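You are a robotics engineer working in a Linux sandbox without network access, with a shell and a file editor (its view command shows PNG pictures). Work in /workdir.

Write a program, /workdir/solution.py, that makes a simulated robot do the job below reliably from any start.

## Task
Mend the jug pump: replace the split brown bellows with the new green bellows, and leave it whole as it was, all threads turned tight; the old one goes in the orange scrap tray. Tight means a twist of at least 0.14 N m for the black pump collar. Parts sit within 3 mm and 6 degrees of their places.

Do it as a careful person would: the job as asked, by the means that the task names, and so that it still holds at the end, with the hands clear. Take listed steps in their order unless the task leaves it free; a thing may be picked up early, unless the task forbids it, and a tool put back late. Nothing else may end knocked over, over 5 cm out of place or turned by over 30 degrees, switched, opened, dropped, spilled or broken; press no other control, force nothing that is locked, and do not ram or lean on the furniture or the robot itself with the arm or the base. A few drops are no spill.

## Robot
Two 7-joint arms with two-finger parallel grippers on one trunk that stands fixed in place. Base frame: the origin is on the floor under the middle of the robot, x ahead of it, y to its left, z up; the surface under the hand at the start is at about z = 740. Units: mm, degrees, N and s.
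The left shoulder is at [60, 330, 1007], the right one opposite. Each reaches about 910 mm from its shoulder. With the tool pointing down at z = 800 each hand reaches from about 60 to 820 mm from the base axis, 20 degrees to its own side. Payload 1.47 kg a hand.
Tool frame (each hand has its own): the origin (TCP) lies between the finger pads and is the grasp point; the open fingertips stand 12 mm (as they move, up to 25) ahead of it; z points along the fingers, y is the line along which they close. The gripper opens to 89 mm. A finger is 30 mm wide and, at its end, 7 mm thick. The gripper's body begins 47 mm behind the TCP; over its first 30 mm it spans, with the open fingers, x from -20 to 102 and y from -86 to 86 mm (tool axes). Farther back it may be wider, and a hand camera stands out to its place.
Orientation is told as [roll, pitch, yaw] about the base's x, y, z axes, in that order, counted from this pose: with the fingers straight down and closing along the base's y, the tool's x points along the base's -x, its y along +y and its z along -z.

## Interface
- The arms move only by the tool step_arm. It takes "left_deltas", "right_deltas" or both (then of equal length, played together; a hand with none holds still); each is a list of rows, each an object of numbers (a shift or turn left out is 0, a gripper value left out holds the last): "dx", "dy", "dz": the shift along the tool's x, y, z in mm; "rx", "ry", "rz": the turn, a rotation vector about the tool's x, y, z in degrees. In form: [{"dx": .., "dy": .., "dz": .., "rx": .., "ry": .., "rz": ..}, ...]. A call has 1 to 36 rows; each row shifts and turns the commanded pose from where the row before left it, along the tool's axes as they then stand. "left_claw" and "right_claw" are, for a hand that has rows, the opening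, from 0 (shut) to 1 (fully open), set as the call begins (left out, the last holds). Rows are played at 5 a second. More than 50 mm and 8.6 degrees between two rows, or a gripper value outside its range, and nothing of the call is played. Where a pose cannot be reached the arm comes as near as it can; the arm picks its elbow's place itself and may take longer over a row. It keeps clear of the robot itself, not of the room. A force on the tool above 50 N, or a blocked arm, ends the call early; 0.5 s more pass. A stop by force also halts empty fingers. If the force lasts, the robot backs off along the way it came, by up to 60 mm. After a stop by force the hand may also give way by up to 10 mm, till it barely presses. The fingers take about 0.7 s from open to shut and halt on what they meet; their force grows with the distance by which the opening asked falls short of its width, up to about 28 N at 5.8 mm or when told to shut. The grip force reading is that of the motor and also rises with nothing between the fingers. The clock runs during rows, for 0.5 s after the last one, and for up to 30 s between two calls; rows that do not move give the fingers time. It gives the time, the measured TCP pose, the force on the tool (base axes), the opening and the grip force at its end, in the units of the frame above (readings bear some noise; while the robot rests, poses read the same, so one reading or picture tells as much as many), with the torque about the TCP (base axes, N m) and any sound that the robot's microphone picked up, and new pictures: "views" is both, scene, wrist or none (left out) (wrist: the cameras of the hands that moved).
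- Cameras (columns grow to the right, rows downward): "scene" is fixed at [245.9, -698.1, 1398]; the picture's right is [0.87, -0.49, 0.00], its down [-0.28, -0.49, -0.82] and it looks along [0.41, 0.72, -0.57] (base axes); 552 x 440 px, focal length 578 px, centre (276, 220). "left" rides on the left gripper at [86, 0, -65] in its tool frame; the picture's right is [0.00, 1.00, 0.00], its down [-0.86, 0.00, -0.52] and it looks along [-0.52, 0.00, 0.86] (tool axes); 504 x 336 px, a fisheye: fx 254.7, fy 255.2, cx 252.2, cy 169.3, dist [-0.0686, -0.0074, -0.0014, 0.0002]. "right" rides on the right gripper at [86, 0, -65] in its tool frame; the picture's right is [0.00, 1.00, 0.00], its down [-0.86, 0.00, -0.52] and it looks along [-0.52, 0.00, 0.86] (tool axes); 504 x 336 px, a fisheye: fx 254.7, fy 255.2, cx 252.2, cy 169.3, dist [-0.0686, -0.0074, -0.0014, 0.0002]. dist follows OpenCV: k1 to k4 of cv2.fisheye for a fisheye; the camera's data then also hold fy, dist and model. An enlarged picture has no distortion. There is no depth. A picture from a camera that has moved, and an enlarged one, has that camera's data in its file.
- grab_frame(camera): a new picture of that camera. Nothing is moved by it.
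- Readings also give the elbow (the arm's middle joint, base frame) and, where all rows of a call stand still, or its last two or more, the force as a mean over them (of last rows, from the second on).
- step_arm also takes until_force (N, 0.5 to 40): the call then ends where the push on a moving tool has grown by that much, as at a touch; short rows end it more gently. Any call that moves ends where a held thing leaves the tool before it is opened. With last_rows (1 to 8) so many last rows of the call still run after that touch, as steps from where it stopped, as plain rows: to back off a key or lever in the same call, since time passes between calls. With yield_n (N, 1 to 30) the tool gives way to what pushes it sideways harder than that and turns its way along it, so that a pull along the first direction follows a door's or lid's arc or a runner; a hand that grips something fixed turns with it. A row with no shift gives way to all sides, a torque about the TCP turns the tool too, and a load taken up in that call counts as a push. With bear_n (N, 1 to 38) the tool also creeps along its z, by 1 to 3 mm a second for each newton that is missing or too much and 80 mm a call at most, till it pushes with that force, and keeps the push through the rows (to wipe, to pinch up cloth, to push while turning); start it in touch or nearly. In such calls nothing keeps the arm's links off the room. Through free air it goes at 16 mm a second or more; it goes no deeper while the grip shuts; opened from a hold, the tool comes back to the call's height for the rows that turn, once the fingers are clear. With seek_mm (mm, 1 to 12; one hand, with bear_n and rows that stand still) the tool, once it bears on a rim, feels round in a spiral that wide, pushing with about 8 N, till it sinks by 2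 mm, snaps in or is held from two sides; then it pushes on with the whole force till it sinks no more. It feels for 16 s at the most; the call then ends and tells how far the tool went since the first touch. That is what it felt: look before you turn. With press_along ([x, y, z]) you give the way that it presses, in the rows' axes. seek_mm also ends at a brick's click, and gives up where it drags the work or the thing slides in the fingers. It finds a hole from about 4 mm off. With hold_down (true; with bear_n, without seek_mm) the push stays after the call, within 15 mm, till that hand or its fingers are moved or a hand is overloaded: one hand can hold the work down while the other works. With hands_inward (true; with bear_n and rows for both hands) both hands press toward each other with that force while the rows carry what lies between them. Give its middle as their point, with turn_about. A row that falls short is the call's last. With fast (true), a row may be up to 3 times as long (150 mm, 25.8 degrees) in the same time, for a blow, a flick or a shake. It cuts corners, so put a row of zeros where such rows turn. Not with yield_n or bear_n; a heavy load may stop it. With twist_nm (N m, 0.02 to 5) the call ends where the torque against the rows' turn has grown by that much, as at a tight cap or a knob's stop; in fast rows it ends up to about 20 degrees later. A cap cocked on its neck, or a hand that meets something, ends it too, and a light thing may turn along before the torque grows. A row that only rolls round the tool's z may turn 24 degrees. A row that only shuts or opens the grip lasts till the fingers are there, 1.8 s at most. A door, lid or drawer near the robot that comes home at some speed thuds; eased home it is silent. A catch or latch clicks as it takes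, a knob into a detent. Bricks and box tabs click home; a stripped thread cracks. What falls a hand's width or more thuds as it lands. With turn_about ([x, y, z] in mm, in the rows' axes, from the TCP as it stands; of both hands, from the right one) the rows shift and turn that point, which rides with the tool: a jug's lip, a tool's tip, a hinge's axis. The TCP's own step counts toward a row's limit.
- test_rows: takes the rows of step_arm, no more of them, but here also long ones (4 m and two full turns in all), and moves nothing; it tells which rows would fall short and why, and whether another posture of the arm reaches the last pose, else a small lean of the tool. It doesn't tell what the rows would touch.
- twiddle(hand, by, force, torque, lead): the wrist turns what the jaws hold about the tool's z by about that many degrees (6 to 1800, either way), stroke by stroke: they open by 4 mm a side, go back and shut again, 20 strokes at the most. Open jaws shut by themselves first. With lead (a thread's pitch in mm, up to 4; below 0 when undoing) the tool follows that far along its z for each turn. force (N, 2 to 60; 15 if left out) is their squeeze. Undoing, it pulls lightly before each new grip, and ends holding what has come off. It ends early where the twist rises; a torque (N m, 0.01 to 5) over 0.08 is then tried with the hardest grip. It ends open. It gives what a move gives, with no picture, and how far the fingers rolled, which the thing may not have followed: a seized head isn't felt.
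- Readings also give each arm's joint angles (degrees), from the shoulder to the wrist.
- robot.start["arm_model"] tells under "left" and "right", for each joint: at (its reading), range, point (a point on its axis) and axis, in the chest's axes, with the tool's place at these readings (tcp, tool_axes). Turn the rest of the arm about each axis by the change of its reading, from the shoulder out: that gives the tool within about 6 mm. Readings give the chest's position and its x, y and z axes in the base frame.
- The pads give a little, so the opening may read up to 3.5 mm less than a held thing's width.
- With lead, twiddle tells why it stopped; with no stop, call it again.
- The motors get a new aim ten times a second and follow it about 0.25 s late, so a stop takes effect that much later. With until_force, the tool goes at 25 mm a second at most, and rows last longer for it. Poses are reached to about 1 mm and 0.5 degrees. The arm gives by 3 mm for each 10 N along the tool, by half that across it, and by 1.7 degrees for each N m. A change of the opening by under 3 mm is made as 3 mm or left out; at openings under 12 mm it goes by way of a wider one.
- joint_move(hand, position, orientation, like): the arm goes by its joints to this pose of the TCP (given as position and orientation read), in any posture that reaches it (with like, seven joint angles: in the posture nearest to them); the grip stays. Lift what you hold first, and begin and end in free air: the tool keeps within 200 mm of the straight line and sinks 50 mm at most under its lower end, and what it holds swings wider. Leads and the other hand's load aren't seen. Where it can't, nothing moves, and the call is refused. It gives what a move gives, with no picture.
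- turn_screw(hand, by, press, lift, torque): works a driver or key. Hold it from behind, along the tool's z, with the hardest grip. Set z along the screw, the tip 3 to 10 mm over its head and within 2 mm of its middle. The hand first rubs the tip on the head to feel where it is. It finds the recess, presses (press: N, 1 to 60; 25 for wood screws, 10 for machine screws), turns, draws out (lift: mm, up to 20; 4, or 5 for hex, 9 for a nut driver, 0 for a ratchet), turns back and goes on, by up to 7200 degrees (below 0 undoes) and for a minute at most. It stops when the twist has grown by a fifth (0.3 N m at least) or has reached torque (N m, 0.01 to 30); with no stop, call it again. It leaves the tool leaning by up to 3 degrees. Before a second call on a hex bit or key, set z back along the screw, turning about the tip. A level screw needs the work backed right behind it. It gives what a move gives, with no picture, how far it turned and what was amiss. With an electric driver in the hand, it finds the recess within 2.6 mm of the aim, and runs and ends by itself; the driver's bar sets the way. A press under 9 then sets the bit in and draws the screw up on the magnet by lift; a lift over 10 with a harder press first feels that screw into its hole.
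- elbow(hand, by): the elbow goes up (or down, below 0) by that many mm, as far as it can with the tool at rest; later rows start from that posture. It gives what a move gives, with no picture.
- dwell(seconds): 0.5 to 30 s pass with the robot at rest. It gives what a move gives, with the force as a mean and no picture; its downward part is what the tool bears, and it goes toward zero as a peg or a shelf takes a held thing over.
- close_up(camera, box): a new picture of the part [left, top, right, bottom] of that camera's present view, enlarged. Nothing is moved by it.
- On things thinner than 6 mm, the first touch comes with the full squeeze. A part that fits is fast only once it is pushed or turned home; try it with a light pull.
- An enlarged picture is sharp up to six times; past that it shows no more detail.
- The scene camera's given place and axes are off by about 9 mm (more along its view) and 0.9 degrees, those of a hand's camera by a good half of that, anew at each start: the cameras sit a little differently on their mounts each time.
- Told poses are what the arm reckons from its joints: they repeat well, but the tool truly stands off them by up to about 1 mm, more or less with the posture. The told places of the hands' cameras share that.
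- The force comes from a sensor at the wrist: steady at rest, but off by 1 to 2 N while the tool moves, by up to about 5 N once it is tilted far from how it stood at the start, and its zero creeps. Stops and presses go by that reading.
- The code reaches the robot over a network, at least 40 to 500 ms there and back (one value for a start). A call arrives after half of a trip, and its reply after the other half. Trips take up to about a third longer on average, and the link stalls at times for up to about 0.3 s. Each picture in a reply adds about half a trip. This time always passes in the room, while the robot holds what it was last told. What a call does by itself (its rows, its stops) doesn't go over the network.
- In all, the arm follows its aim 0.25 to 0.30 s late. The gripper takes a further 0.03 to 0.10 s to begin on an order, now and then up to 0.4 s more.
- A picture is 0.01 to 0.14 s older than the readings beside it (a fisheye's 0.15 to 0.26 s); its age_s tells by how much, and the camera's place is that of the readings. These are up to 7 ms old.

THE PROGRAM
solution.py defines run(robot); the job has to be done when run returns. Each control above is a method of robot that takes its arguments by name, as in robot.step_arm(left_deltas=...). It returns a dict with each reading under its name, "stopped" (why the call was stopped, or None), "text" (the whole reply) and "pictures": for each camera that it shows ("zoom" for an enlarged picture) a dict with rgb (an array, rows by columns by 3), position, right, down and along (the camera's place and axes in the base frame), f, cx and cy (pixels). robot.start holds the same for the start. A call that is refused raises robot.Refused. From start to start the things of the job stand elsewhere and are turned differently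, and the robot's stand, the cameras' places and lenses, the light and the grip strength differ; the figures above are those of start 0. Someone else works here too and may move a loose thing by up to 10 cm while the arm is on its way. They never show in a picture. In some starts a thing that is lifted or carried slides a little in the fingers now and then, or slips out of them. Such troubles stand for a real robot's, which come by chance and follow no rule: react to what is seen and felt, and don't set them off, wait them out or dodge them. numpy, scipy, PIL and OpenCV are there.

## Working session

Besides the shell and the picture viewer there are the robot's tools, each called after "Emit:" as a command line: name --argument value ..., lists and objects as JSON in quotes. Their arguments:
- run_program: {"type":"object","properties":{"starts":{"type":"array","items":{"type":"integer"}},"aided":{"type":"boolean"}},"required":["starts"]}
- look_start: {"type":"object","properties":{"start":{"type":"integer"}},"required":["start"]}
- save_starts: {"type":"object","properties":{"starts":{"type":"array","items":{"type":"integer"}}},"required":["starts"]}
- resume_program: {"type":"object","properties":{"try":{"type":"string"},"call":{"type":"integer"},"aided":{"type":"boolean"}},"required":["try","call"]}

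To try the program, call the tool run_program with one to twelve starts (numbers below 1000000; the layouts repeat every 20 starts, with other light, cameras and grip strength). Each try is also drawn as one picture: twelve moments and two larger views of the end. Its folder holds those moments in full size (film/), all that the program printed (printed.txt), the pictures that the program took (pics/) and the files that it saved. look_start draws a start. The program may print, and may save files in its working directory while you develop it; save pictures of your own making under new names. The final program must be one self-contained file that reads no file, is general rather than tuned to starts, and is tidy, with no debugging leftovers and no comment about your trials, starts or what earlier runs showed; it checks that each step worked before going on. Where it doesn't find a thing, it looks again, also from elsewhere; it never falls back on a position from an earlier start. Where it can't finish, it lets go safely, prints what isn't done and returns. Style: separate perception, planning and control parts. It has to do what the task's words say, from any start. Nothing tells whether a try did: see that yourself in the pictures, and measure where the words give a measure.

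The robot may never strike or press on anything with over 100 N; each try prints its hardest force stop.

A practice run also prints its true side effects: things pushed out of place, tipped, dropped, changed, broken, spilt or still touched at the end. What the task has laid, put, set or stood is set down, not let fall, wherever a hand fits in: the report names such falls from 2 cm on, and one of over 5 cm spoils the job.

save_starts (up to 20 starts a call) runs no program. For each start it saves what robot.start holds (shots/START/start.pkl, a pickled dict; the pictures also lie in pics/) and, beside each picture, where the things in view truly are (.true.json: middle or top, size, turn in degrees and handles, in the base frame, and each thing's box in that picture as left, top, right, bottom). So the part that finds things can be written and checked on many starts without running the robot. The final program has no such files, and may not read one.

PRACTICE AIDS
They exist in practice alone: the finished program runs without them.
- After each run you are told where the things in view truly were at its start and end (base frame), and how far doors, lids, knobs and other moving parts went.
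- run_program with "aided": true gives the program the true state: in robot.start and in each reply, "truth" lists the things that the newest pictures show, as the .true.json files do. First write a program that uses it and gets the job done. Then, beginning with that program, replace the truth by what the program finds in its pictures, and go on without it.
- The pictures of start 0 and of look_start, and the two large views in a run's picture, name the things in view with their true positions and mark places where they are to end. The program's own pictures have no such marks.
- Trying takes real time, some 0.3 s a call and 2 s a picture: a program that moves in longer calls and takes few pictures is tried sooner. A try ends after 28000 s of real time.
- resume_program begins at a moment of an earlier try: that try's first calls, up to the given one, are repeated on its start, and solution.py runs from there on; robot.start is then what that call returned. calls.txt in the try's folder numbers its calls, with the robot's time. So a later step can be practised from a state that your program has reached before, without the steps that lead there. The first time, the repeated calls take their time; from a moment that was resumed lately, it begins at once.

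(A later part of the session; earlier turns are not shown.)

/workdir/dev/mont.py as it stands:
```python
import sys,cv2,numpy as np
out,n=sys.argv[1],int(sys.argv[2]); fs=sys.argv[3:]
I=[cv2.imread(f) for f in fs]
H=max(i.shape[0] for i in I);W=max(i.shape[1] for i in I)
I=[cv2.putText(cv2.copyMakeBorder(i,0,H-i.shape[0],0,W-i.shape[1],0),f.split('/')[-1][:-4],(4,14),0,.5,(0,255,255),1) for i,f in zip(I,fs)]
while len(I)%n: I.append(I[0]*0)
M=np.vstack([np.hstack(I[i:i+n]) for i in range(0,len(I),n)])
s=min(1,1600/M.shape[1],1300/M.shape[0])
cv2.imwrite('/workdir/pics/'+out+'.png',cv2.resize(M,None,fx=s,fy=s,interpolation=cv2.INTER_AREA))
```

```bash
cd /workdir; cat dev/xlib.py; cat dev/mk.sh dev/pr.sh; cat dev/tper.py; ls runs; cat dev/e8.py
```

```text
import numpy as np, cv2, pickle
from scipy.spatial.transform import Rotation as Rot
np.set_printoptions(precision=2,suppress=True,linewidth=160)
R0=np.diag([-1.,1,-1])
def Rof(o): return Rot.from_euler('xyz',o,degrees=True).as_matrix()@R0
def eul(R): return [float(v) for v in Rot.from_matrix(R@R0).as_euler('xyz',degrees=True)]
def down(camdir): return Rof([0,0,camdir-180])
def side(az,tilt=0):
    a=np.radians(az);t=np.radians(tilt)
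    z=np.array([np.cos(a)*np.cos(t),np.sin(a)*np.cos(t),-np.sin(t)]); x=np.array([np.cos(a)*np.sin(t),np.sin(a)*np.sin(t),np.cos(t)])
    return np.c_[x,np.cross(z,x),z]
class X:
    def __init__(s,robot):
        s.r=robot; s.s=dict(robot.start); s.n=0; s.cmd={h:s.pose(h) for h in ('left','right')}
    def up(s,r):
        s.s.update(r); return r
    def pose(s,h): return np.array(s.s[h+'_position']),Rof(s.s[h+'_orientation'])
    def rows(s,h,p,R=None,step=40,ang=8,frm=None):
        p0,Ra=frm or s.cmd[h]
        if R is None: R=Ra
        p=np.array(p,float)
        rv=Rot.from_matrix(Ra.T@R).as_rotvec(degrees=True)
        n=int(max(1,np.ceil(np.linalg.norm(p-p0)/step),np.ceil(np.linalg.norm(rv)/ang)))
        out=[];Rc=Ra
        for i in range(n):
            d=Rc.T@(p-p0)/n
            out.append(dict(dx=d[0],dy=d[1],dz=d[2],rx=rv[0]/n,ry=rv[1]/n,rz=rv[2]/n))
            Rc=Rc@Rot.from_rotvec(rv/n,degrees=True).as_matrix()
        return [{k:float(v) for k,v in o.items()} for o in out]
    def rep(s,h,tag=''):
        t=s.s
        print(tag,h,'t',t['time'],'p',t[h+'_position'],'o',t[h+'_orientation'],'F',t[h+'_wrist_force'],'T',t[h+'_torque'],'w',t[h+'_grip_width'],t[h+'_grip_force'],t['stopped'] or '')
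        ex=[l for l in t['text'].split('\n') if not l.startswith(('left_','right_','time','chest'))]
        if ex: print('    |',' / '.join(ex))
    def step(s,h,rows,claw=None,tag='',**k):
        if claw is not None: k[h+'_claw']=claw
        r=s.up(s.r.step_arm(**{h+'_deltas':rows},**k))
        p,R=s.cmd[h]
        for o in rows:
            p=p+R@[o.get(a,0) for a in ('dx','dy','dz')]; R=R@Rot.from_rotvec([o.get(a,0) for a in ('rx','ry','rz')],degrees=True).as_matrix()
        s.cmd[h]=(p,R)
        if r['stopped'] or 'bear_n' in k:
            pm,Rm=s.pose(h); F=np.array(r[h+'_wrist_force']); Ft=Rm.T@F
            s.cmd[h]=(pm-Rm@(Ft*[.15,.15,.3]),Rm)
        s.rep(h,tag+' c%s'%s.cmd[h][0].round(1)); return r
    def go(s,h,p,R=None,step=40,ang=8,claw=None,tag='go',**k):
        rows=s.rows(h,p,R,step,ang)
        while rows:
            r=s.step(h,rows[:36],claw,tag,**k); rows=rows[36:]
        return r
    def rel(s,h,d,**k): return s.go(h,s.cmd[h][0]+d,**k)
    def grip(s,h,c,**k): return s.step(h,[{'dx':0}]*3,c,'grip',**k)
    def jm(s,h,p,R,like=None):
        k={} if like is None else dict(like=like)
        r=s.up(s.r.joint_move(hand=h,position=[float(v) for v in p],orientation=eul(R),**k)); s.cmd[h]=(np.array(p,float),R); s.rep(h,'jm'); print('   q',s.s[h+'_joint angles'],s.s[h+'_elbow']); return r
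    def truth(s,show=True):
        r=s.r.step_arm(left_deltas=[{'dx':0}],views='both') if False else s.r.grab_frame(camera='scene')
        T={}
        for t in r.get('truth',[]):
            if 'centre' in t:
                T[t['name']]=t
                if show and 'board' not in t['name'] and 'leaf' not in t['name']: print('   T',t['name'],t['centre'],t['size'],t['yaw'],t['tilt'],t['foot_top_z'])
        return T
    def T(s,*keys):
        t=s.truth(False)
        print('    ',[(k.split()[-1][:4]+k[:2],v['centre'],v['yaw'],v['tilt']) for k,v in t.items() if any(q in k for q in keys)]); return t
    def snap(s,cam,name):
        c=s.r.grab_frame(camera=cam)['pictures'][cam]; cv2.imwrite(name+'.png',c['rgb'][...,::-1]); return c
    def zoom(s,cam,P,half,name):
        pic=s.r.start['pictures']['scene'] if False else None
        c=s.r.grab_frame(camera=cam)['pictures'][cam] if cam!='scene' or not hasattr(s,'sc') else s.sc
        if cam=='scene': s.sc=c
        d=np.array(P)-c['position']; x,y,z=d@c['right'],d@c['down'],d@c['along']
        if cam=='scene': u,v=c['cx']+c['f']*x/z,c['cy']+c['f']*y/z
        else:
            r=np.hypot(x,y);th=np.arctan2(r,z);u,v=c['cx']+c['f']*th*x/r,c['cy']+c['f']*th*y/r
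        h=half*c['f']/np.linalg.norm(d); H,W=c['rgb'].shape[:2]
        box=[max(0,u-h*W/H),max(0,v-h),min(W,u+h*W/H),min(H,v+h)]
        p=s.r.close_up(camera=cam,box=[int(b) for b in box])['pictures']['zoom']
        cv2.imwrite(name+'.png',p['rgb'][...,::-1]); return p
def rot(a,t):
    K=np.array([[0,-a[2],a[1]],[a[2],0,-a[0]],[-a[1],a[0],0]]); return np.eye(3)+np.sin(t)*K+(1-np.cos(t))*K@K
class Arm:
    def __init__(s,start,h):
        m=start['arm_model'][h]; C=np.array(start['chest axes']).T; c=np.array(start['chest position'])
        s.at=np.array(m['at']); s.rng=np.array(m['range']); s.pt=np.array(m['point'])@C.T+c; s.ax=np.array(m['axis'])@C.T
        s.ax/=np.linalg.norm(s.ax,axis=1)[:,None]
        s.tcp=C@m['tcp']+c; s.R=C@np.array(m['tool_axes']).T
    def fk(s,q):
        R=np.eye(3);t=np.zeros(3);P=[];A=[]
        for i in range(7):
            P.append(R@s.pt[i]+t);A.append(R@s.ax[i])
            Ri=rot(s.ax[i],np.radians(q[i]-s.at[i])); t=t+R@(s.pt[i]-Ri@s.pt[i]); R=R@Ri
        return R@s.tcp+t,R@s.R,np.array(P),np.array(A)
    def ik(s,p,R,q,center=0.0,it=60):
        q=np.array(q,float); mid=s.rng.mean(1); half=(s.rng[:,1]-s.rng[:,0])/2
        for k in range(it):
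            pc,Rc,P,A=s.fk(q)
            e=np.r_[(p-pc)/300,Rot.from_matrix(R@Rc.T).as_rotvec()]
            J=np.r_[np.cross(A,pc-P).T/300,A.T]
            Ji=J.T@np.linalg.inv(J@J.T+1e-4*np.eye(6))
            d=Ji@e
            if center and k<it-8:
                u=(q-mid)/half; d+=(np.eye(7)-Ji@J)@(-center*u**5)
            d*=min(1,.4/max(1e-9,np.abs(d).max()))
            q=np.clip(q+np.degrees(d),s.rng[:,0],s.rng[:,1])
            if not center and np.abs(e).max()<1e-4: break
        return q,np.abs(e).max()
#!/bin/bash
cat /workdir/dev/xlib.py /workdir/dev/$1 > /workdir/solution.py
cat $(ls -d /workdir/runs/* | tail -${1:-1} | head -1)/printed.txt | sed 's/\(right\|left\) joints allow[^]]*]//; s/ o \[[^]]*\]//; s/\.0\([],]\)/\1/g; s/, /,/g' | grep -v '^ *| *$' | cut -c1-240
import pickle,json,time,sys
exec(''.join(open(f'/workdir/dev/src/{n}.py').read() for n in ('00_head','20_perception','30_planning')))
np.set_printoptions(precision=1,suppress=True,linewidth=170)
def tool(r,h): return Rotation.from_euler('xyz',r[h+'_orientation'],degrees=True).as_matrix()@TOOL_DOWN
def draw(view,solids,placed,im=None,reach=3):
    if im is None: im=np.ascontiguousarray(np.clip(view.rgb*255,0,255).astype('u1')[...,::-1])
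    ax=axes_along(placed.axis); eye=(view.position-placed.foot)@ax
    for s in solids:
        if s.colour:
            for p in view.project(s.rim(eye)[:,:3]@ax.T+placed.foot): cv2.circle(im,tuple(int(round(v)) for v in np.clip(p,-9,999)),0,(0,0,255),-1)
    for p in find_edges(view,solids,placed.foot,ax,reach)[2]: cv2.circle(im,tuple(int(round(v)) for v in p),0,(0,255,255),-1)
    return im
if __name__=='__main__':
  for s in range(20):
    st=pickle.load(open(f'../shots/{s}/start.pkl','rb')); T={}
    for c in ['scene','left','right']:
        for t in json.load(open(f'../shots/{s}/pics/000_{c}.true.json'))['things']:
            if 'centre' in t: T[t['name'].split()[-1]]=np.array(t['centre'][:2])
    V=[View(st['pictures'][h],tool(st,h),np.zeros(6),colour_gains(st['pictures'][h]['rgb'])) for h in ('left','right')]
    L=Layout(); L.board=find_board(V); t=time.time(); o=[s,L.board and (L.board.foot[:2]-T['board']).round()]
    for v in V:
        tr=find_tray(v,L.board); p=find_pump(v,(OLD,HEAD,COLLAR),L); g=find_part(v,NEW,L)
        o+=['|',tr and (tr.foot[:2]-T.get('tray',0)).round(), p and '%s %.2f'%((p.placed.foot[:2]-T['head']).round(),p.support), g and '%s %.2f %d'%((g.placed.middle(NEW)[:2]-T['bellows']).round(),g.support,g.placed.tilt)]
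    print(*o,round(time.time()-t,1))
002_start2
003_start2
004_start2
005_start2
006_start2
007_start2
008_start2
009_start2
010_start2
011_start2
def run(robot):
    x=X(robot); h='right'
    P=np.array([408.5,-18.3,0]); z=867.6
    def show(tag,r):
        t=x.truth(False); print('>>',tag,r['right_torque'][2],r['left_torque'][2],r['right_wrist_force'],round(r['right_orientation'][2],1),t['black pump collar']['yaw'],t['black pump collar']['centre'][2],t['white pump body']['yaw'],(r['stopped'] or '')[:40], 'crack' in r['text'])
    for k in range(6):
        x.grip(h,.8); x.go(h,P+[0,0,z],down(45),tag='back'); x.grip(h,0)
        z-=.75
        r=x.go(h,P+[0,0,z],down(-45),tag='turn',twist_nm=.15,ang=4)
        show('turn',r)
        if r['stopped']: break
    x.grip(h,.8); x.go(h,P+[0,0,z],down(45),tag='back'); x.grip(h,0)
    for i in range(22):
        r=x.step(h,[{'rz':3}],tag='fine'); show('fine',r)
```

```bash
cd /workdir; cat dev/e4.py dev/e5.py dev/e6.py dev/e7.py; python3 - <<'E'
import pickle
st=pickle.load(open('shots/0/start.pkl','rb'))
print(st.keys())
print({k:(v if k!='rgb' else v.shape) for k,v in st['pictures']['left'].items()})
print(st['arm_model']['left'])
E
cat shots/0/pics/000_left.true.json | head -c 2500
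```

```text
def jpath(x,h,A,q1,maxstep=35):
    q0=np.array(x.s[h+'_joint angles']); n=int(np.ceil(np.abs(q1-q0).max()/maxstep))
    for i in range(1,n+1):
        q=q0+(q1-q0)*i/n; p,R,Pj,_=A.fk(q); print('  via',q.round(),p.round(),Pj[4].round())
        x.jm(h,p,R,like=[float(v) for v in q])
def run(robot):
    x=X(robot)
    P=np.array([409.,-18,0])
    az=0
    Rh=side(az,4); a=np.array([np.cos(np.radians(az)),np.sin(np.radians(az)),0])
    A=Arm(robot.start,'left')
    x.go('right',[400,-330,1100],down(90+45))
    q,e=A.ik(P-a*20+[0,0,812],Rh,[17,58,52,138,-136,123,152],center=.3);print(q,e)
    q,e=A.ik(P-a*40+[0,0,1000],Rh,q);print(q,e)
    q0=np.array(x.s['left_joint angles']); q0[6]=q[6]
    jpath(x,'left',A,q0,400)
    jpath(x,'left',A,q)
    x.go('left',P-a*30+[0,0,930],Rh,step=25,views='wrist'); print(x.s['left_joint angles'],x.s['left_elbow'])
    x.go('left',P-a*30+[0,0,812],Rh,step=25); print(x.s['left_joint angles'],x.s['left_elbow'])
    x.go('left',P-a*4+[0,0,812],Rh,step=15); print(x.s['left_joint angles'],x.s['left_elbow'])
    x.go('left',P-a*4+[0,0,812],Rh,step=20)
    x.grip('left',0,views='wrist')
    print(x.s['left_joint angles'],x.s['left_elbow'])
    x.truth()
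    x.zoom('scene',P+[-60,0,900],200,'hold')
    x.jm('right',P+[0,0,1000],down(az))
    x.go('right',P+[0,0,960],down(az),views='wrist')
    for z in (880,866):
        print(z,robot.test_rows(right_deltas=x.rows('right',P+[0,0,z],down(az)))['text'])
    x.go('right',P+[0,0,868],down(az),step=15,views='wrist')
    x.zoom('scene',P+[-40,0,860],130,'hold2')
    for s in (1,-1):
        print(s,robot.test_rows(right_deltas=[{'rz':s*10}]*18)['text'])
def run(robot):
    x=X(robot)
    P=np.array([409.,-18,0])
    z=867.
    def T():
        t=x.truth(False)
        print('    ',[(k.split()[-1],v['centre'],v['yaw'],v['tilt']) for k,v in t.items() if 'pump' in k and 'leaf' not in k])
    for k in range(10):
        x.go('right',P+[0,0,z],down(-45),claw=.8,tag='back')
        x.grip('right',0)
        if k==0:
            for i in range(6):
                x.step('right',[{'rz':-1.5}]*1); 
            T()
        x.go('right',P+[0,0,z+.75],down(45),tag='turn')
        T()
        x.step('right',[{'dz':-1}]*3,tag='pull',until_force=6)
        T()
        if k%2: x.up(robot.step_arm(left_deltas=[{'dx':0}],views='wrist'))
        x.go('right',P+[0,0,z+.75],down(45),tag='turn')
        x.grip('right',.8)
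        z+=.75
def run(robot):
    x=X(robot); h='right'
    P=np.array([409.,-18,0]); C=np.array([340.,-130,0]); H=np.array([510.,-100,0])
    x.go(h,P+[0,0,875],down(0))
    x.go(h,P+[0,0,935],step=15)
    x.snap('left','a1'); x.snap('right','a2'); x.zoom('scene',P+[0,0,900],70,'a3')
    x.go(h,C+[0,0,935],down(-60)); x.go(h,C+[0,0,790])
    x.go(h,C+[0,0,755],until_force=3,step=5)
    x.T('collar'); x.grip(h,.85); x.T('collar')
    x.go(h,C+[0,0,830]); x.snap('right','a4'); x.zoom('right',C+[0,0,760],40,'a5')
    x.go(h,C+[0,0,950]); x.go(h,P+[0,0,950],down(0)); x.go(h,P+[0,0,895],step=20)
    x.grip(h,0); x.go(h,P+[0,0,900],step=1); x.go(h,P+[0,0,910],step=2);x.go(h,P+[0,0,960],step=10)
    x.truth()
    x.snap('left','a6'); x.snap('right','a7'); x.zoom('scene',P+[0,0,900],70,'a8')
    x.go(h,H+[0,0,960],down(-60)); x.go(h,H+[0,0,800])
    x.go(h,H+[0,0,770],until_force=3,step=5)
    x.T('head'); x.grip(h,.8); x.T('head')
    x.go(h,H+[0,0,950]); x.go(h,P+[0,0,950],down(0)); x.zoom('right',P+[0,0,870],50,'a9')
    x.go(h,P+[0,0,890],step=20)
    x.grip(h,0); x.go(h,P+[0,0,895],step=1); x.go(h,P+[0,0,905],step=2);x.go(h,P+[0,0,950],step=10)
    x.truth()
    x.snap('left','b1'); x.zoom('right',P+[0,0,870],50,'b2'); x.zoom('scene',P+[0,0,900],70,'b3')
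def run(robot):
    x=X(robot); h='right'
    P=np.array([409.,-18,0]); C=np.array([340.,-129.3,0]); H=np.array([510.,-100,0]); G=np.array([475.,137,0]); Tr=np.array([420.,-214,0])
    x.go(h,Tr+[0,0,960],down(-30)); x.go(h,Tr+[0,0,835]); x.go(h,Tr+[0,0,810],until_force=3,step=3); x.grip(h,.7); x.go(h,Tr+[0,0,980])
    x.go(h,G+[0,0,980],down(0)); x.go(h,G+[0,0,860]); x.zoom(h,G+[0,0,780],60,'a1'); x.go(h,G+[0,0,816]); x.grip(h,0); x.go(h,G+[0,0,960])
    x.go(h,P+[0,0,960]); x.T('green'); x.go(h,P+[0,0,940]); x.go(h,P+[0,0,885],until_force=3,step=3);x.T('green'); x.grip(h,.7); x.go(h,P+[0,0,980]); x.T('green')
    x.go(h,H+[0,0,980],down(-60)); x.go(h,H+[0,0,782]); x.grip(h,0); x.go(h,H+[0,0,970]); x.go(h,P+[2,0,970],down(0)); x.T('head')
    x.go(h,P+[2,0,928]); x.go(h,P+[2,0,890],until_force=3,step=3);x.T('head','green'); x.grip(h,.85); x.go(h,P+[0,0,980]); x.T('head','green')
    x.go(h,C+[0,0,980],down(-60)); x.go(h,C+[0,0,772]); x.grip(h,0); x.go(h,C+[0,0,970]); x.go(h,P+[0,0,970],down(45)); x.T('collar')
    x.go(h,P+[0,0,935]); x.go(h,P+[0,0,870],until_force=3,step=3);x.T('head','collar')
    z=x.cmd[h][0][2]
    for k in range(12):
        z-=.75
        r=x.go(h,P+[0,0,z-.5],down(-45),tag='turn',twist_nm=.08,ang=8 if k<7 else 3)
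        x.T('collar','body')
        if r['stopped']: break
        x.grip(h,.8); x.go(h,P+[0,0,z],down(45),tag='back'); x.grip(h,0)
    for i in range(12):
        r=x.step(h,[{'rz':1.5}],tag='fine'); x.T('collar','body')
dict_keys(['stopped', 'text', 'time', 'left_position', 'left_orientation', 'left_wrist_force', 'left_torque', 'left_grip_width', 'left_grip_force', 'left_joint angles', 'left_elbow', 'right_position', 'right_orientation', 'right_wrist_force', 'right_torque', 'right_grip_width', 'right_grip_force', 'right_joint angles', 'right_elbow', 'chest position', 'chest axes', 'pictures', 'arm_model'])
{'position': array([ 297.1,   79.5, 1141.1]), 'right': array([ 1.7e-03,  1.0e+00, -1.0e-04]), 'down': array([ 0.8555, -0.0014,  0.5179]), 'along': array([ 0.5179, -0.001 , -0.8555]), 'f': 254.7, 'cx': 252.2, 'cy': 169.3, 'fy': 255.2, 'dist': array([-0.0686, -0.0074, -0.0014,  0.0002]), 'model': 'fisheye', 'age_s': 0.177, 'rgb': (336, 504, 3)}
{'at': [35.85, -13.55, 1.7, 113.13, 0.42, 80.35, -142.55], 'range': [[-175.0, 175.0], [-116.0, 118.0], [-175.0, 175.0], [-3.0, 181.0], [-175.0, 175.0], [-95.0, 178.0], [-175.0, 175.0]], 'point': [[60.0, 330.0, 0.0], [60.0, 330.0, 0.0], [4.4, 370.2, 284.9], [44.8, 339.0, 297.1], [322.9, 125.4, 316.5], [322.9, 125.4, 316.5], [383.3, 79.2, 219.6]], 'axis': [[0.0, 0.0, -1.0], [0.5857, 0.8105, 0.0], [0.1898, -0.1372, -0.9722], [0.6089, 0.7932, 0.007], [-0.7829, 0.5995, 0.1666], [0.6079, 0.794, -0.0002], [-0.0007, 0.0008, 1.0]], 'slides': [False, False, False, False, False, False, False], 'tcp': [383.4, 79.0, 69.8], 'tool_axes': [[-1.0, -0.0002, -0.0007], [-0.0002, 1.0, -0.0008], [0.0007, -0.0008, -1.0]]}
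{"time_s": 0.0, "things": [{"name": "white pump body", "centre": [612.0, -67.0, 805.0], "size": [68.0, 126.0, 115.0], "yaw": -97.0, "tilt": 0, "foot_top_z": [748.0, 863.0], "box": [150, 177, 199, 231]}, {"name": "new green bellows", "centre": [556.0, 46.0, 780.0], "size": [38.0, 38.0, 64.0], "yaw": -101.0, "tilt": 0, "foot_top_z": [748.0, 812.0], "box": [222, 172, 247, 211]}, {"name": "blue pump head", "centre": [583.0, -64.0, 883.0], "size": [49.0, 49.0, 40.0], "yaw": -97.0, "tilt": 0, "foot_top_z": [863.0, 903.0], "box": [144, 227, 179, 262]}, {"name": "black pump collar", "centre": [583.0, -64.0, 861.0], "size": [58.0, 58.0, 20.0], "yaw": -97.0, "tilt": 0, "foot_top_z": [851.0, 871.0], "box": [145, 215, 184, 250]}, {"name": "orange scrap tray", "top": [616.0, -210.0, 752.0], "size": [90.0, 110.0], "yaw": -34.0}, {"name": "teal drying board", "centre": [548.0, -137.0, 744.0], "size": [440.0, 280.0, 8.0], "yaw": -89.0, "tilt": 0, "foot_top_z": [740.0, 748.0], "box": [51, 96, 258, 234]}, {"name": "orange scrap tray", "centre": [616.0, -210.0, 763.0], "size": [100.0, 120.0, 30.0], "yaw": -34.0, "tilt": 0, "foot_top_z": [748.0, 778.0], "box": [91, 176, 151, 237]}]}
```

```bash
cd /workdir; python3 dev/mont.py st 4 shots/{0,1,2,3,4,5,6,7}/pics/000_left.png shots/{0,1,2,3,4,5,6,7}/pics/000_right.png; ls runs/*/pics | head -120
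```

```text
runs/002_start2/pics:
000_left.json
000_left.png
000_right.json
000_right.png
000_scene.json
000_scene.png
001_zoom.json
001_zoom.png
002_zoom.json
002_zoom.png
003_zoom.json
003_zoom.png
004_zoom.json
004_zoom.png
005_zoom.json
005_zoom.png
006_zoom.json
006_zoom.png
007_zoom.json
007_zoom.png

runs/003_start2/pics:
000_left.json
000_left.png
000_right.json
000_right.png
000_scene.json
000_scene.png
004_left.json
004_left.png
008_left.json
008_left.png
009_scene.json
009_scene.png
010_scene.json
010_scene.png
011_zoom.json
011_zoom.png
014_right.json
014_right.png
018_right.json
018_right.png
019_zoom.json
019_zoom.png

runs/004_start2/pics:
000_left.json
000_left.png
000_right.json
000_right.png
000_scene.json
000_scene.png
005_right.json
005_right.png
008_scene.json
008_scene.png
010_scene.json
010_scene.png
012_scene.json
012_scene.png
014_scene.json
014_scene.png
016_scene.json
016_scene.png
018_scene.json
018_scene.png
020_scene.json
020_scene.png
022_scene.json
022_scene.png
024_scene.json
024_scene.png
026_scene.json
026_scene.png
028_scene.json
028_scene.png
030_scene.json
030_scene.png
032_scene.json
032_scene.png
033_scene.json
033_scene.png
034_zoom.json
034_zoom.png

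runs/005_start2/pics:
000_left.json
000_left.png
000_right.json
000_right.png
000_scene.json
000_scene.png
003_scene.json
003_scene.png
004_zoom.json
004_zoom.png
007_zoom.json
007_zoom.png

runs/006_start2/pics:
000_left.json
000_left.png
000_right.json
000_right.png
000_scene.json
000_scene.png

runs/007_start2/pics:
000_left.json
000_left.png
000_right.json
000_right.png
000_scene.json
000_scene.png
009_left.json
009_left.png
014_left.json
014_left.png
015_scene.json
```

View /workdir/pics/st.png

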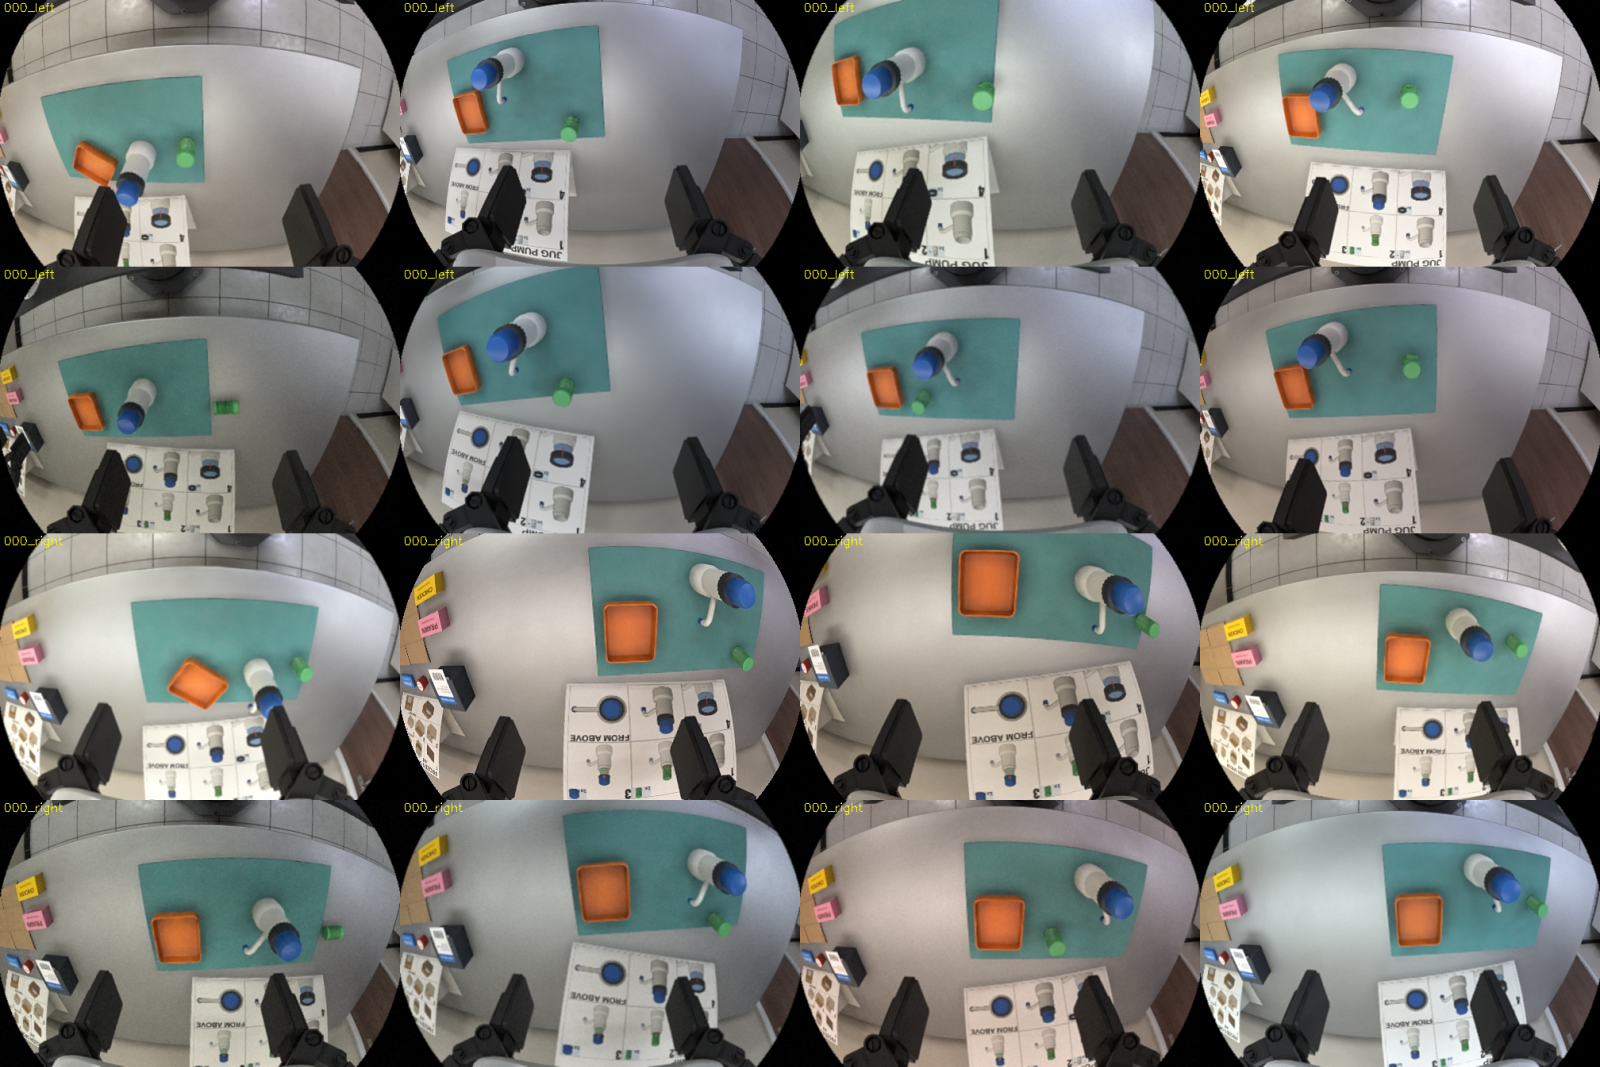

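```bash
cd /workdir; ls runs/009_start2 runs/010_start2; python3 dev/mont.py a 4 runs/009_start2/a?.png runs/009_start2/b?.png
```

```text
runs/009_start2:
a1.png
a2.png
a3.png
a4.png
a5.png
a6.png
a7.png
a8.png
a9.png
b1.png
b2.png
b3.png
calls.txt
film
film.png
pics
printed.txt
solution.py

runs/010_start2:
a1.png
calls.txt
film
film.png
pics
printed.txt
solution.py
```

View /workdir/pics/a.png

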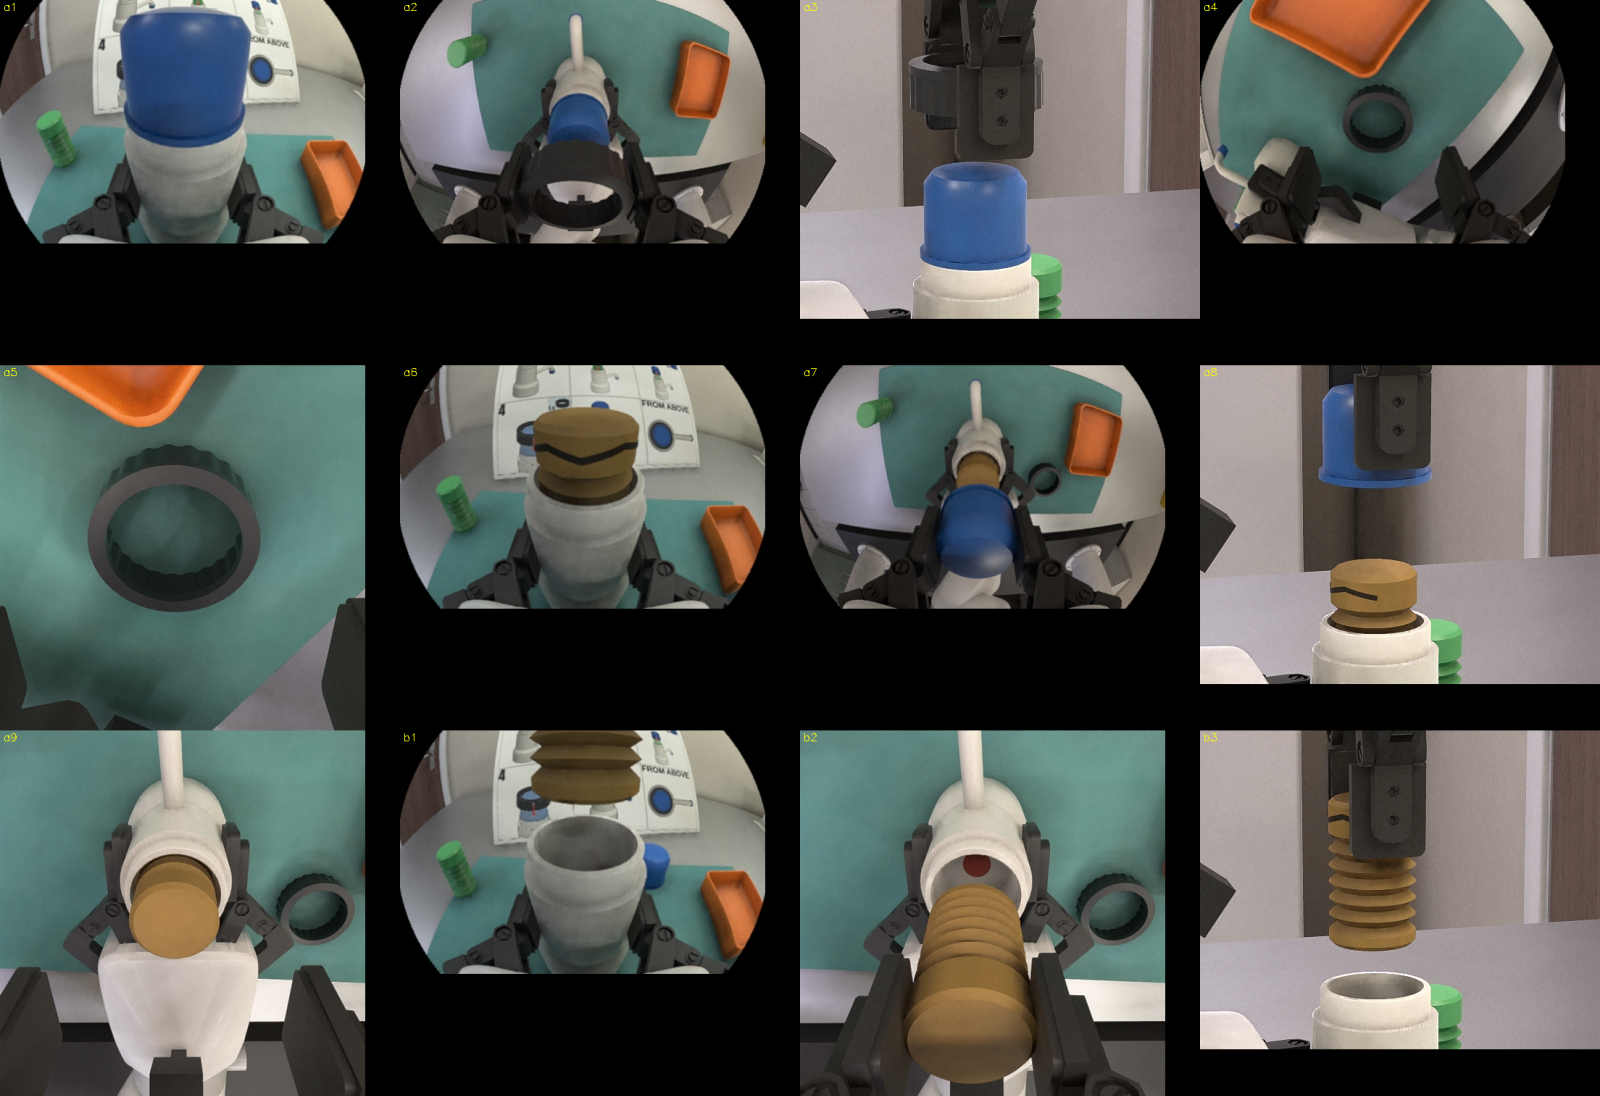

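```bash
cd /workdir; dev/pr.sh 1 | grep '>>' | cut -c1-150 | head -40; dev/pr.sh 2 | grep -B1 -A1 'force on the tool' | cut -c1-200 | head -30; head -c 1500 runs/011_start2/calls.txt; python3 - <<'E'
import pickle
for s in range(20):
    st=pickle.load(open(f'/workdir/shots/{s}/start.pkl','rb'))
    print(s,st['left_position'],st['left_orientation'],st['right_position'],st['right_orientation'],st['chest position'],st['left_joint angles'][6],st['right_joint angles'][6], st['pictures']['left']['f'])
E
```

```text
>> turn 0.03 -0.36 [-0.7,-2.2,0] 135.0 83.0 862.0 -87.0  False
>> turn -0.02 -0.33 [-0.3,0,0] 167.6 25.0 861.0 -88.0 stopped in row 16 (right hand): the torq False
>> fine 0.19 -0.53 [-0.4,-0.1,0] -137.7 22.0 861.0 -88.0  False
>> fine 0.21 -0.5 [-0.4,-0.1,-0.1] -140.2 19.0 861.0 -88.0  False
>> fine 0.24 -0.6 [-0.5,-0.4,0] -143.3 16.0 861.0 -88.0  False
>> fine 0.25 -0.58 [-0.5,-0.3,-0.2] -146.2 13.0 861.0 -88.0  False
>> fine 0.23 -0.57 [-0.2,-0.2,-0.1] -149.5 10.0 861.0 -88.0  False
>> fine 0.7 -1.06 [0.2,-0.8,-0.2] -151.4 9.0 861.0 -89.0  False
>> fine 0.51 -0.84 [0.5,-0.4,-0.5] -155.0 10.0 861.0 -89.0  False
>> fine 0.51 -0.86 [0,-0.9,0.2] -158.1 9.0 861.0 -89.0  False
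>> fine 0.97 -1.28 [0.5,-1.1,-0.3] -160.2 9.0 861.0 -90.0  False
>> fine 0.96 -1.26 [-1.6,-1.3,0.1] -163.3 6.0 861.0 -92.0  False
>> fine 0.97 -1.27 [-1.2,1,-0.2] -166.2 3.0 861.0 -95.0  False
>> fine 0.77 -1.05 [-2.1,0.7,0] -169.6 0.0 861.0 -98.0  False
>> fine 0.83 -1.21 [-0.7,-0.1,-0.2] -172.4 -3.0 861.0 -101.0  False
>> fine 1.08 -1.41 [-1.3,-1.2,0.1] -174.9 -5.0 861.0 -103.0  False
>> fine 0.94 -1.3 [1.3,-0.9,-0.4] -178.4 -5.0 861.0 -103.0  False
>> fine 0.88 -1.15 [-0.1,-1.2,0.7] 178.8 -5.0 861.0 -103.0  False
>> fine 0.8 -1.06 [-0.2,-0.8,0] 175.5 -5.0 861.0 -103.0  False
>> fine 0.68 -1.0 [0.3,-2,0.6] 172.2 -5.0 861.0 -103.0  False
>> fine 0.6 -0.9 [0,-1.9,-0.1] 169.3 -4.0 861.0 -103.0  False
>> fine 0.49 -0.78 [-0.6,-2.7,1] 166.1 -4.0 861.0 -102.0  False
>> fine 0.91 -1.25 [0.1,-3.2,0.3] 163.8 -5.0 861.0 -103.0  False
>> fine 0.97 -1.34 [2.2,-2.6,-0.3] 160.9 -5.0 861.0 -103.0  False
go c[ 420. -214.  835.] right t 201.9 p [421.2,-213.7,835.1] F [0.3,0.3,0.2] T [-0.04,0.03,0] w 37.6 28.6 
go c[ 420.4 -213.5  818.6] right t 204.1 p [420.4,-213.6,818.8] F [-0.2,-0.4,0.7] T [0.03,-0.05,0] w 37.6 27.7 stopped in row 8 (right hand): the force on the tool changed by as much as was asked; the
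    |  / stopped in row 8 (right hand): the force on the tool changed by as much as was asked; the commanded pose now lies on the row's line,as far along as the tool got
grip c[ 420.4 -213.5  818.6] right t 205.6 p [420.3,-213.6,818.8] F [-0.3,-0.3,0] T [0.05,-0.06,0] w 61.9 0.1 
--
go c[409. -18. 940.] right t 219.2 p [409.5,-18.3,941.2] F [-0.6,-0.1,-0.6] T [0.02,-0.1,0.02] w 37.6 28.3 
go c[409.7 -18.4 891.9] right t 223.7 p [409.6,-18.5,892] F [-0.8,-0.7,0.5] T [0.09,-0.09,0.01] w 37.6 28.3 stopped in row 19 (right hand): the force on the tool changed by as much as was asked; the c
    |  / stopped in row 19 (right hand): the force on the tool changed by as much as was asked; the commanded pose now lies on the row's line,as far along as the tool got
     [('bellne',[410,-18,855],-8,0)]
--
go c[411. -18. 928.] right t 237.9 p [411,-18.4,928.2] F [-0.1,-0.4,-0.4] T [0.07,-0.03,0.02] w 44.7 28.0 
go c[410.8 -18.  897.1] right t 241.2 p [410.7,-18,897.1] F [-0.6,-0.1,0] T [0.03,-0.11,0.01] w 44.7 27.8 stopped in row 13 (right hand): the force on the tool changed by as much as was asked; the com
    |  / stopped in row 13 (right hand): the force on the tool changed by as much as was asked; the commanded pose now lies on the row's line,as far along as the tool got
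     [('bellne',[410,-18,855],-13,0),('headbl',[411,-18,883],-86,0)]
--
go c[409. -18. 935.] right t 257.1 p [408.9,-18.5,935.1] F [-0.4,-0.1,-0.2] T [0.04,-0.06,0.02] w 56.7 26.7 
go c[408.5 -18.3 873.8] right t 262.3 p [408.5,-18.3,874] F [-0.3,-0.1,0.8] T [0,-0.01,0.01] w 56.7 26.3 stopped in row 22 (right hand): the force on the tool changed by as much as was asked; the comm
    |  / stopped in row 22 (right hand): the force on the tool changed by as much as was asked; the commanded pose now lies on the row's line,as far along as the tool got
     [('headbl',[409,-18,883],-87,0),('collbl',[408,-18,867],11,0)]
1 1.8 s step_arm
2 8.4 s joint_move
3 9.8 s joint_move
4 11.3 s joint_move
5 12.7 s joint_move
6 14.2 s joint_move
7 15.5 s step_arm
8 17.3 s step_arm
9 18.4 s step_arm
10 19.3 s step_arm
11 21.0 s step_arm
12 21.3 s grab_frame
13 21.5 s grab_frame
14 21.8 s close_up
15 25.7 s joint_move
16 26.6 s step_arm
17 26.9 s test_rows
18 27.1 s test_rows
19 29.2 s step_arm
20 29.4 s close_up
21 29.7 s test_rows
22 29.9 s test_rows
23 31.8 s step_arm
24 33.3 s step_arm
25 34.2 s step_arm
26 35.1 s step_arm
27 36.0 s step_arm
28 36.9 s step_arm
29 37.8 s step_arm
30 38.7 s step_arm
31 38.9 s grab_frame
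32 41.9 s step_arm
33 42.0 s grab_frame
34 43.5 s step_arm
35 43.6 s grab_frame
36 44.6 s step_arm
37 46.1 s step_arm
38 49.2 s step_arm
39 50.9 s step_arm
40 54.0 s step_arm
41 54.2 s grab_frame
42 55.6 s step_arm
43 55.8 s grab_frame
44 56.8 s step_arm
45 57.7 s step_arm
46 59.3 s step_arm
47 62.4 s step_arm
48 64.0 s step_arm
49 67.2 s step_arm
50 67.3 s grab_frame
51 68.7 s step_arm
52 68.9 s grab_frame
53 69.9 s step_arm
54 72.2 s step_arm
55 75.3 s step_arm
56 77.1 s step_arm
57 80.2 s step_arm
58 80.3 s grab_frame
59 81.7 s step_arm
60 81.9 s grab_frame
61 82.9 s step_arm
62 83.9 s step_arm
63 85.8 s step_arm
64 88.9 s step_arm
65 90.5 s step_arm
66 93.7 s step_arm
67 93.8 s grab_frame
68 95.2 s step_arm
69 95.4 s grab_frame
70 96.4 s step_arm
71 99.2 s step_arm
72 102.3 s step_arm
73 104.3 s step_arm
74 107.4 s step_arm
75 107.6 s grab_frame
76 109.0 s step_arm
77 109.2 s grab_fra0 [383.3, 79.2, 1076.8] [0.0, 0.0, 0.0] [411.7, -212.0, 1096.8] [0.0, -0.2, 0.1] [0.1, 0.0, 1007.0] -142.5 -139.8 254.7
1 [387.4, 253.3, 1121.3] [0.0, 0.0, 0.0] [431.8, -165.5, 1070.6] [0.0, 0.1, 0.1] [-0.0, -0.1, 1007.0] -139.4 -144.7 254.7
2 [430.7, 169.4, 1065.1] [0.0, 0.0, 0.0] [456.3, -197.6, 1054.0] [0.0, 0.0, 0.0] [0.1, 0.0, 1007.0] -153.8 -142.4 254.7
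3 [378.8, 99.0, 1130.9] [0.0, 0.0, 0.1] [347.1, -180.6, 1113.1] [0.0, 0.0, 0.0] [0.3, 0.0, 1006.9] -141.2 -138.1 254.7
4 [324.9, 218.6, 1134.0] [0.0, 0.0, 0.0] [381.5, -87.8, 1076.4] [0.0, 0.0, 0.0] [-0.0, 0.0, 1007.0] -138.0 -141.0 254.7
5 [373.7, 118.7, 1080.3] [0.0, -0.1, 0.1] [391.0, -246.9, 1083.3] [0.0, -0.1, 0.1] [0.0, -0.2, 1007.1] -140.8 -139.1 254.7
6 [347.4, 180.6, 1134.9] [0.0, 0.0, 0.1] [365.6, -140.5, 1079.2] [0.0, 0.0, 0.1] [0.0, -0.0, 1007.1] -138.3 -139.2 254.7
7 [350.0, 176.6, 1140.9] [0.0, 0.0, 0.1] [360.9, -151.9, 1096.7] [0.0, 0.0, 0.0] [-0.0, -0.0, 1007.0] -139.9 -138.4 254.7
8 [385.6, 67.2, 1071.9] [0.0, 0.0, 0.0] [403.5, -283.2, 1113.2] [0.0, 0.0, 0.0] [0.1, 0.1, 1007.0] -142.0 -135.5 254.7
9 [462.1, 18.1, 1084.7] [-0.1, 0.0, -0.1] [359.0, -291.7, 1145.3] [-0.1, 0.0, 0.1] [0.1, 0.0, 1006.9] -141.0 -139.5 254.7
10 [330.7, 210.9, 1140.1] [0.0, 0.0, 0.2] [377.6, -104.7, 1086.2] [-0.1, 0.1, -0.1] [-0.0, 0.1, 1007.0] -136.0 -140.2 254.7
11 [364.8, 284.9, 1136.3] [0.0, 0.0, 0.1] [388.6, -48.4, 1130.5] [0.0, 0.0, 0.0] [-0.0, -0.1, 1007.0] -145.0 -139.8 254.7
12 [372.4, 327.7, 1150.2] [0.0, 0.0, 0.0] [391.2, -16.5, 1158.7] [0.0, 0.0, 0.1] [0.0, 0.0, 1007.0] 151.5 -136.8 254.7
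13 [328.7, 213.1, 1129.3] [-0.1, 0.0, 0.1] [382.3, -84.7, 1159.7] [0.0, 0.0, 0.0] [-0.1, -0.1, 1007.1] -144.2 -141.8 254.7
14 [391.7, 354.8, 1152.6] [0.0, 0.0, 0.1] [461.0, -32.0, 1133.8] [0.0, 0.0, 0.1] [-0.0, 0.1, 1007.1] 149.8 -142.5 254.7
15 [337.5, 198.6, 1148.8] [0.0, 0.0, 0.1] [377.5, -105.3, 1102.9] [0.0, 0.0, 0.0] [0.1, 0.0, 1007.0] -136.5 -140.6 254.7
16 [349.0, 177.2, 1114.8] [0.0, 0.0, 0.0] [375.3, -112.6, 1112.5] [0.0, 0.0, 0.0] [-0.1, 0.1, 1007.1] -135.5 -140.5 254.7
17 [482.3, 406.0, 1079.7] [0.0, 0.0, 0.1] [386.2, -63.5, 1149.5] [-0.1, -0.1, 0.1] [-0.0, -0.0, 1007.0] 156.4 -141.0 254.7
18 [317.2, 43.8, 1160.2] [0.0, 0.0, 0.0] [420.3, -276.4, 1067.3] [0.0, 0.0, 0.0] [0.1, 0.3, 1007.2] -133.5 -136.4 254.7
19 [462.9, 17.7, 1079.9] [0.0, 0.1, 0.1] [406.1, -475.4, 1084.6] [0.0, 0.1, 0.0] [-0.2, 0.1, 1007.0] -141.0 140.2 254.7
```

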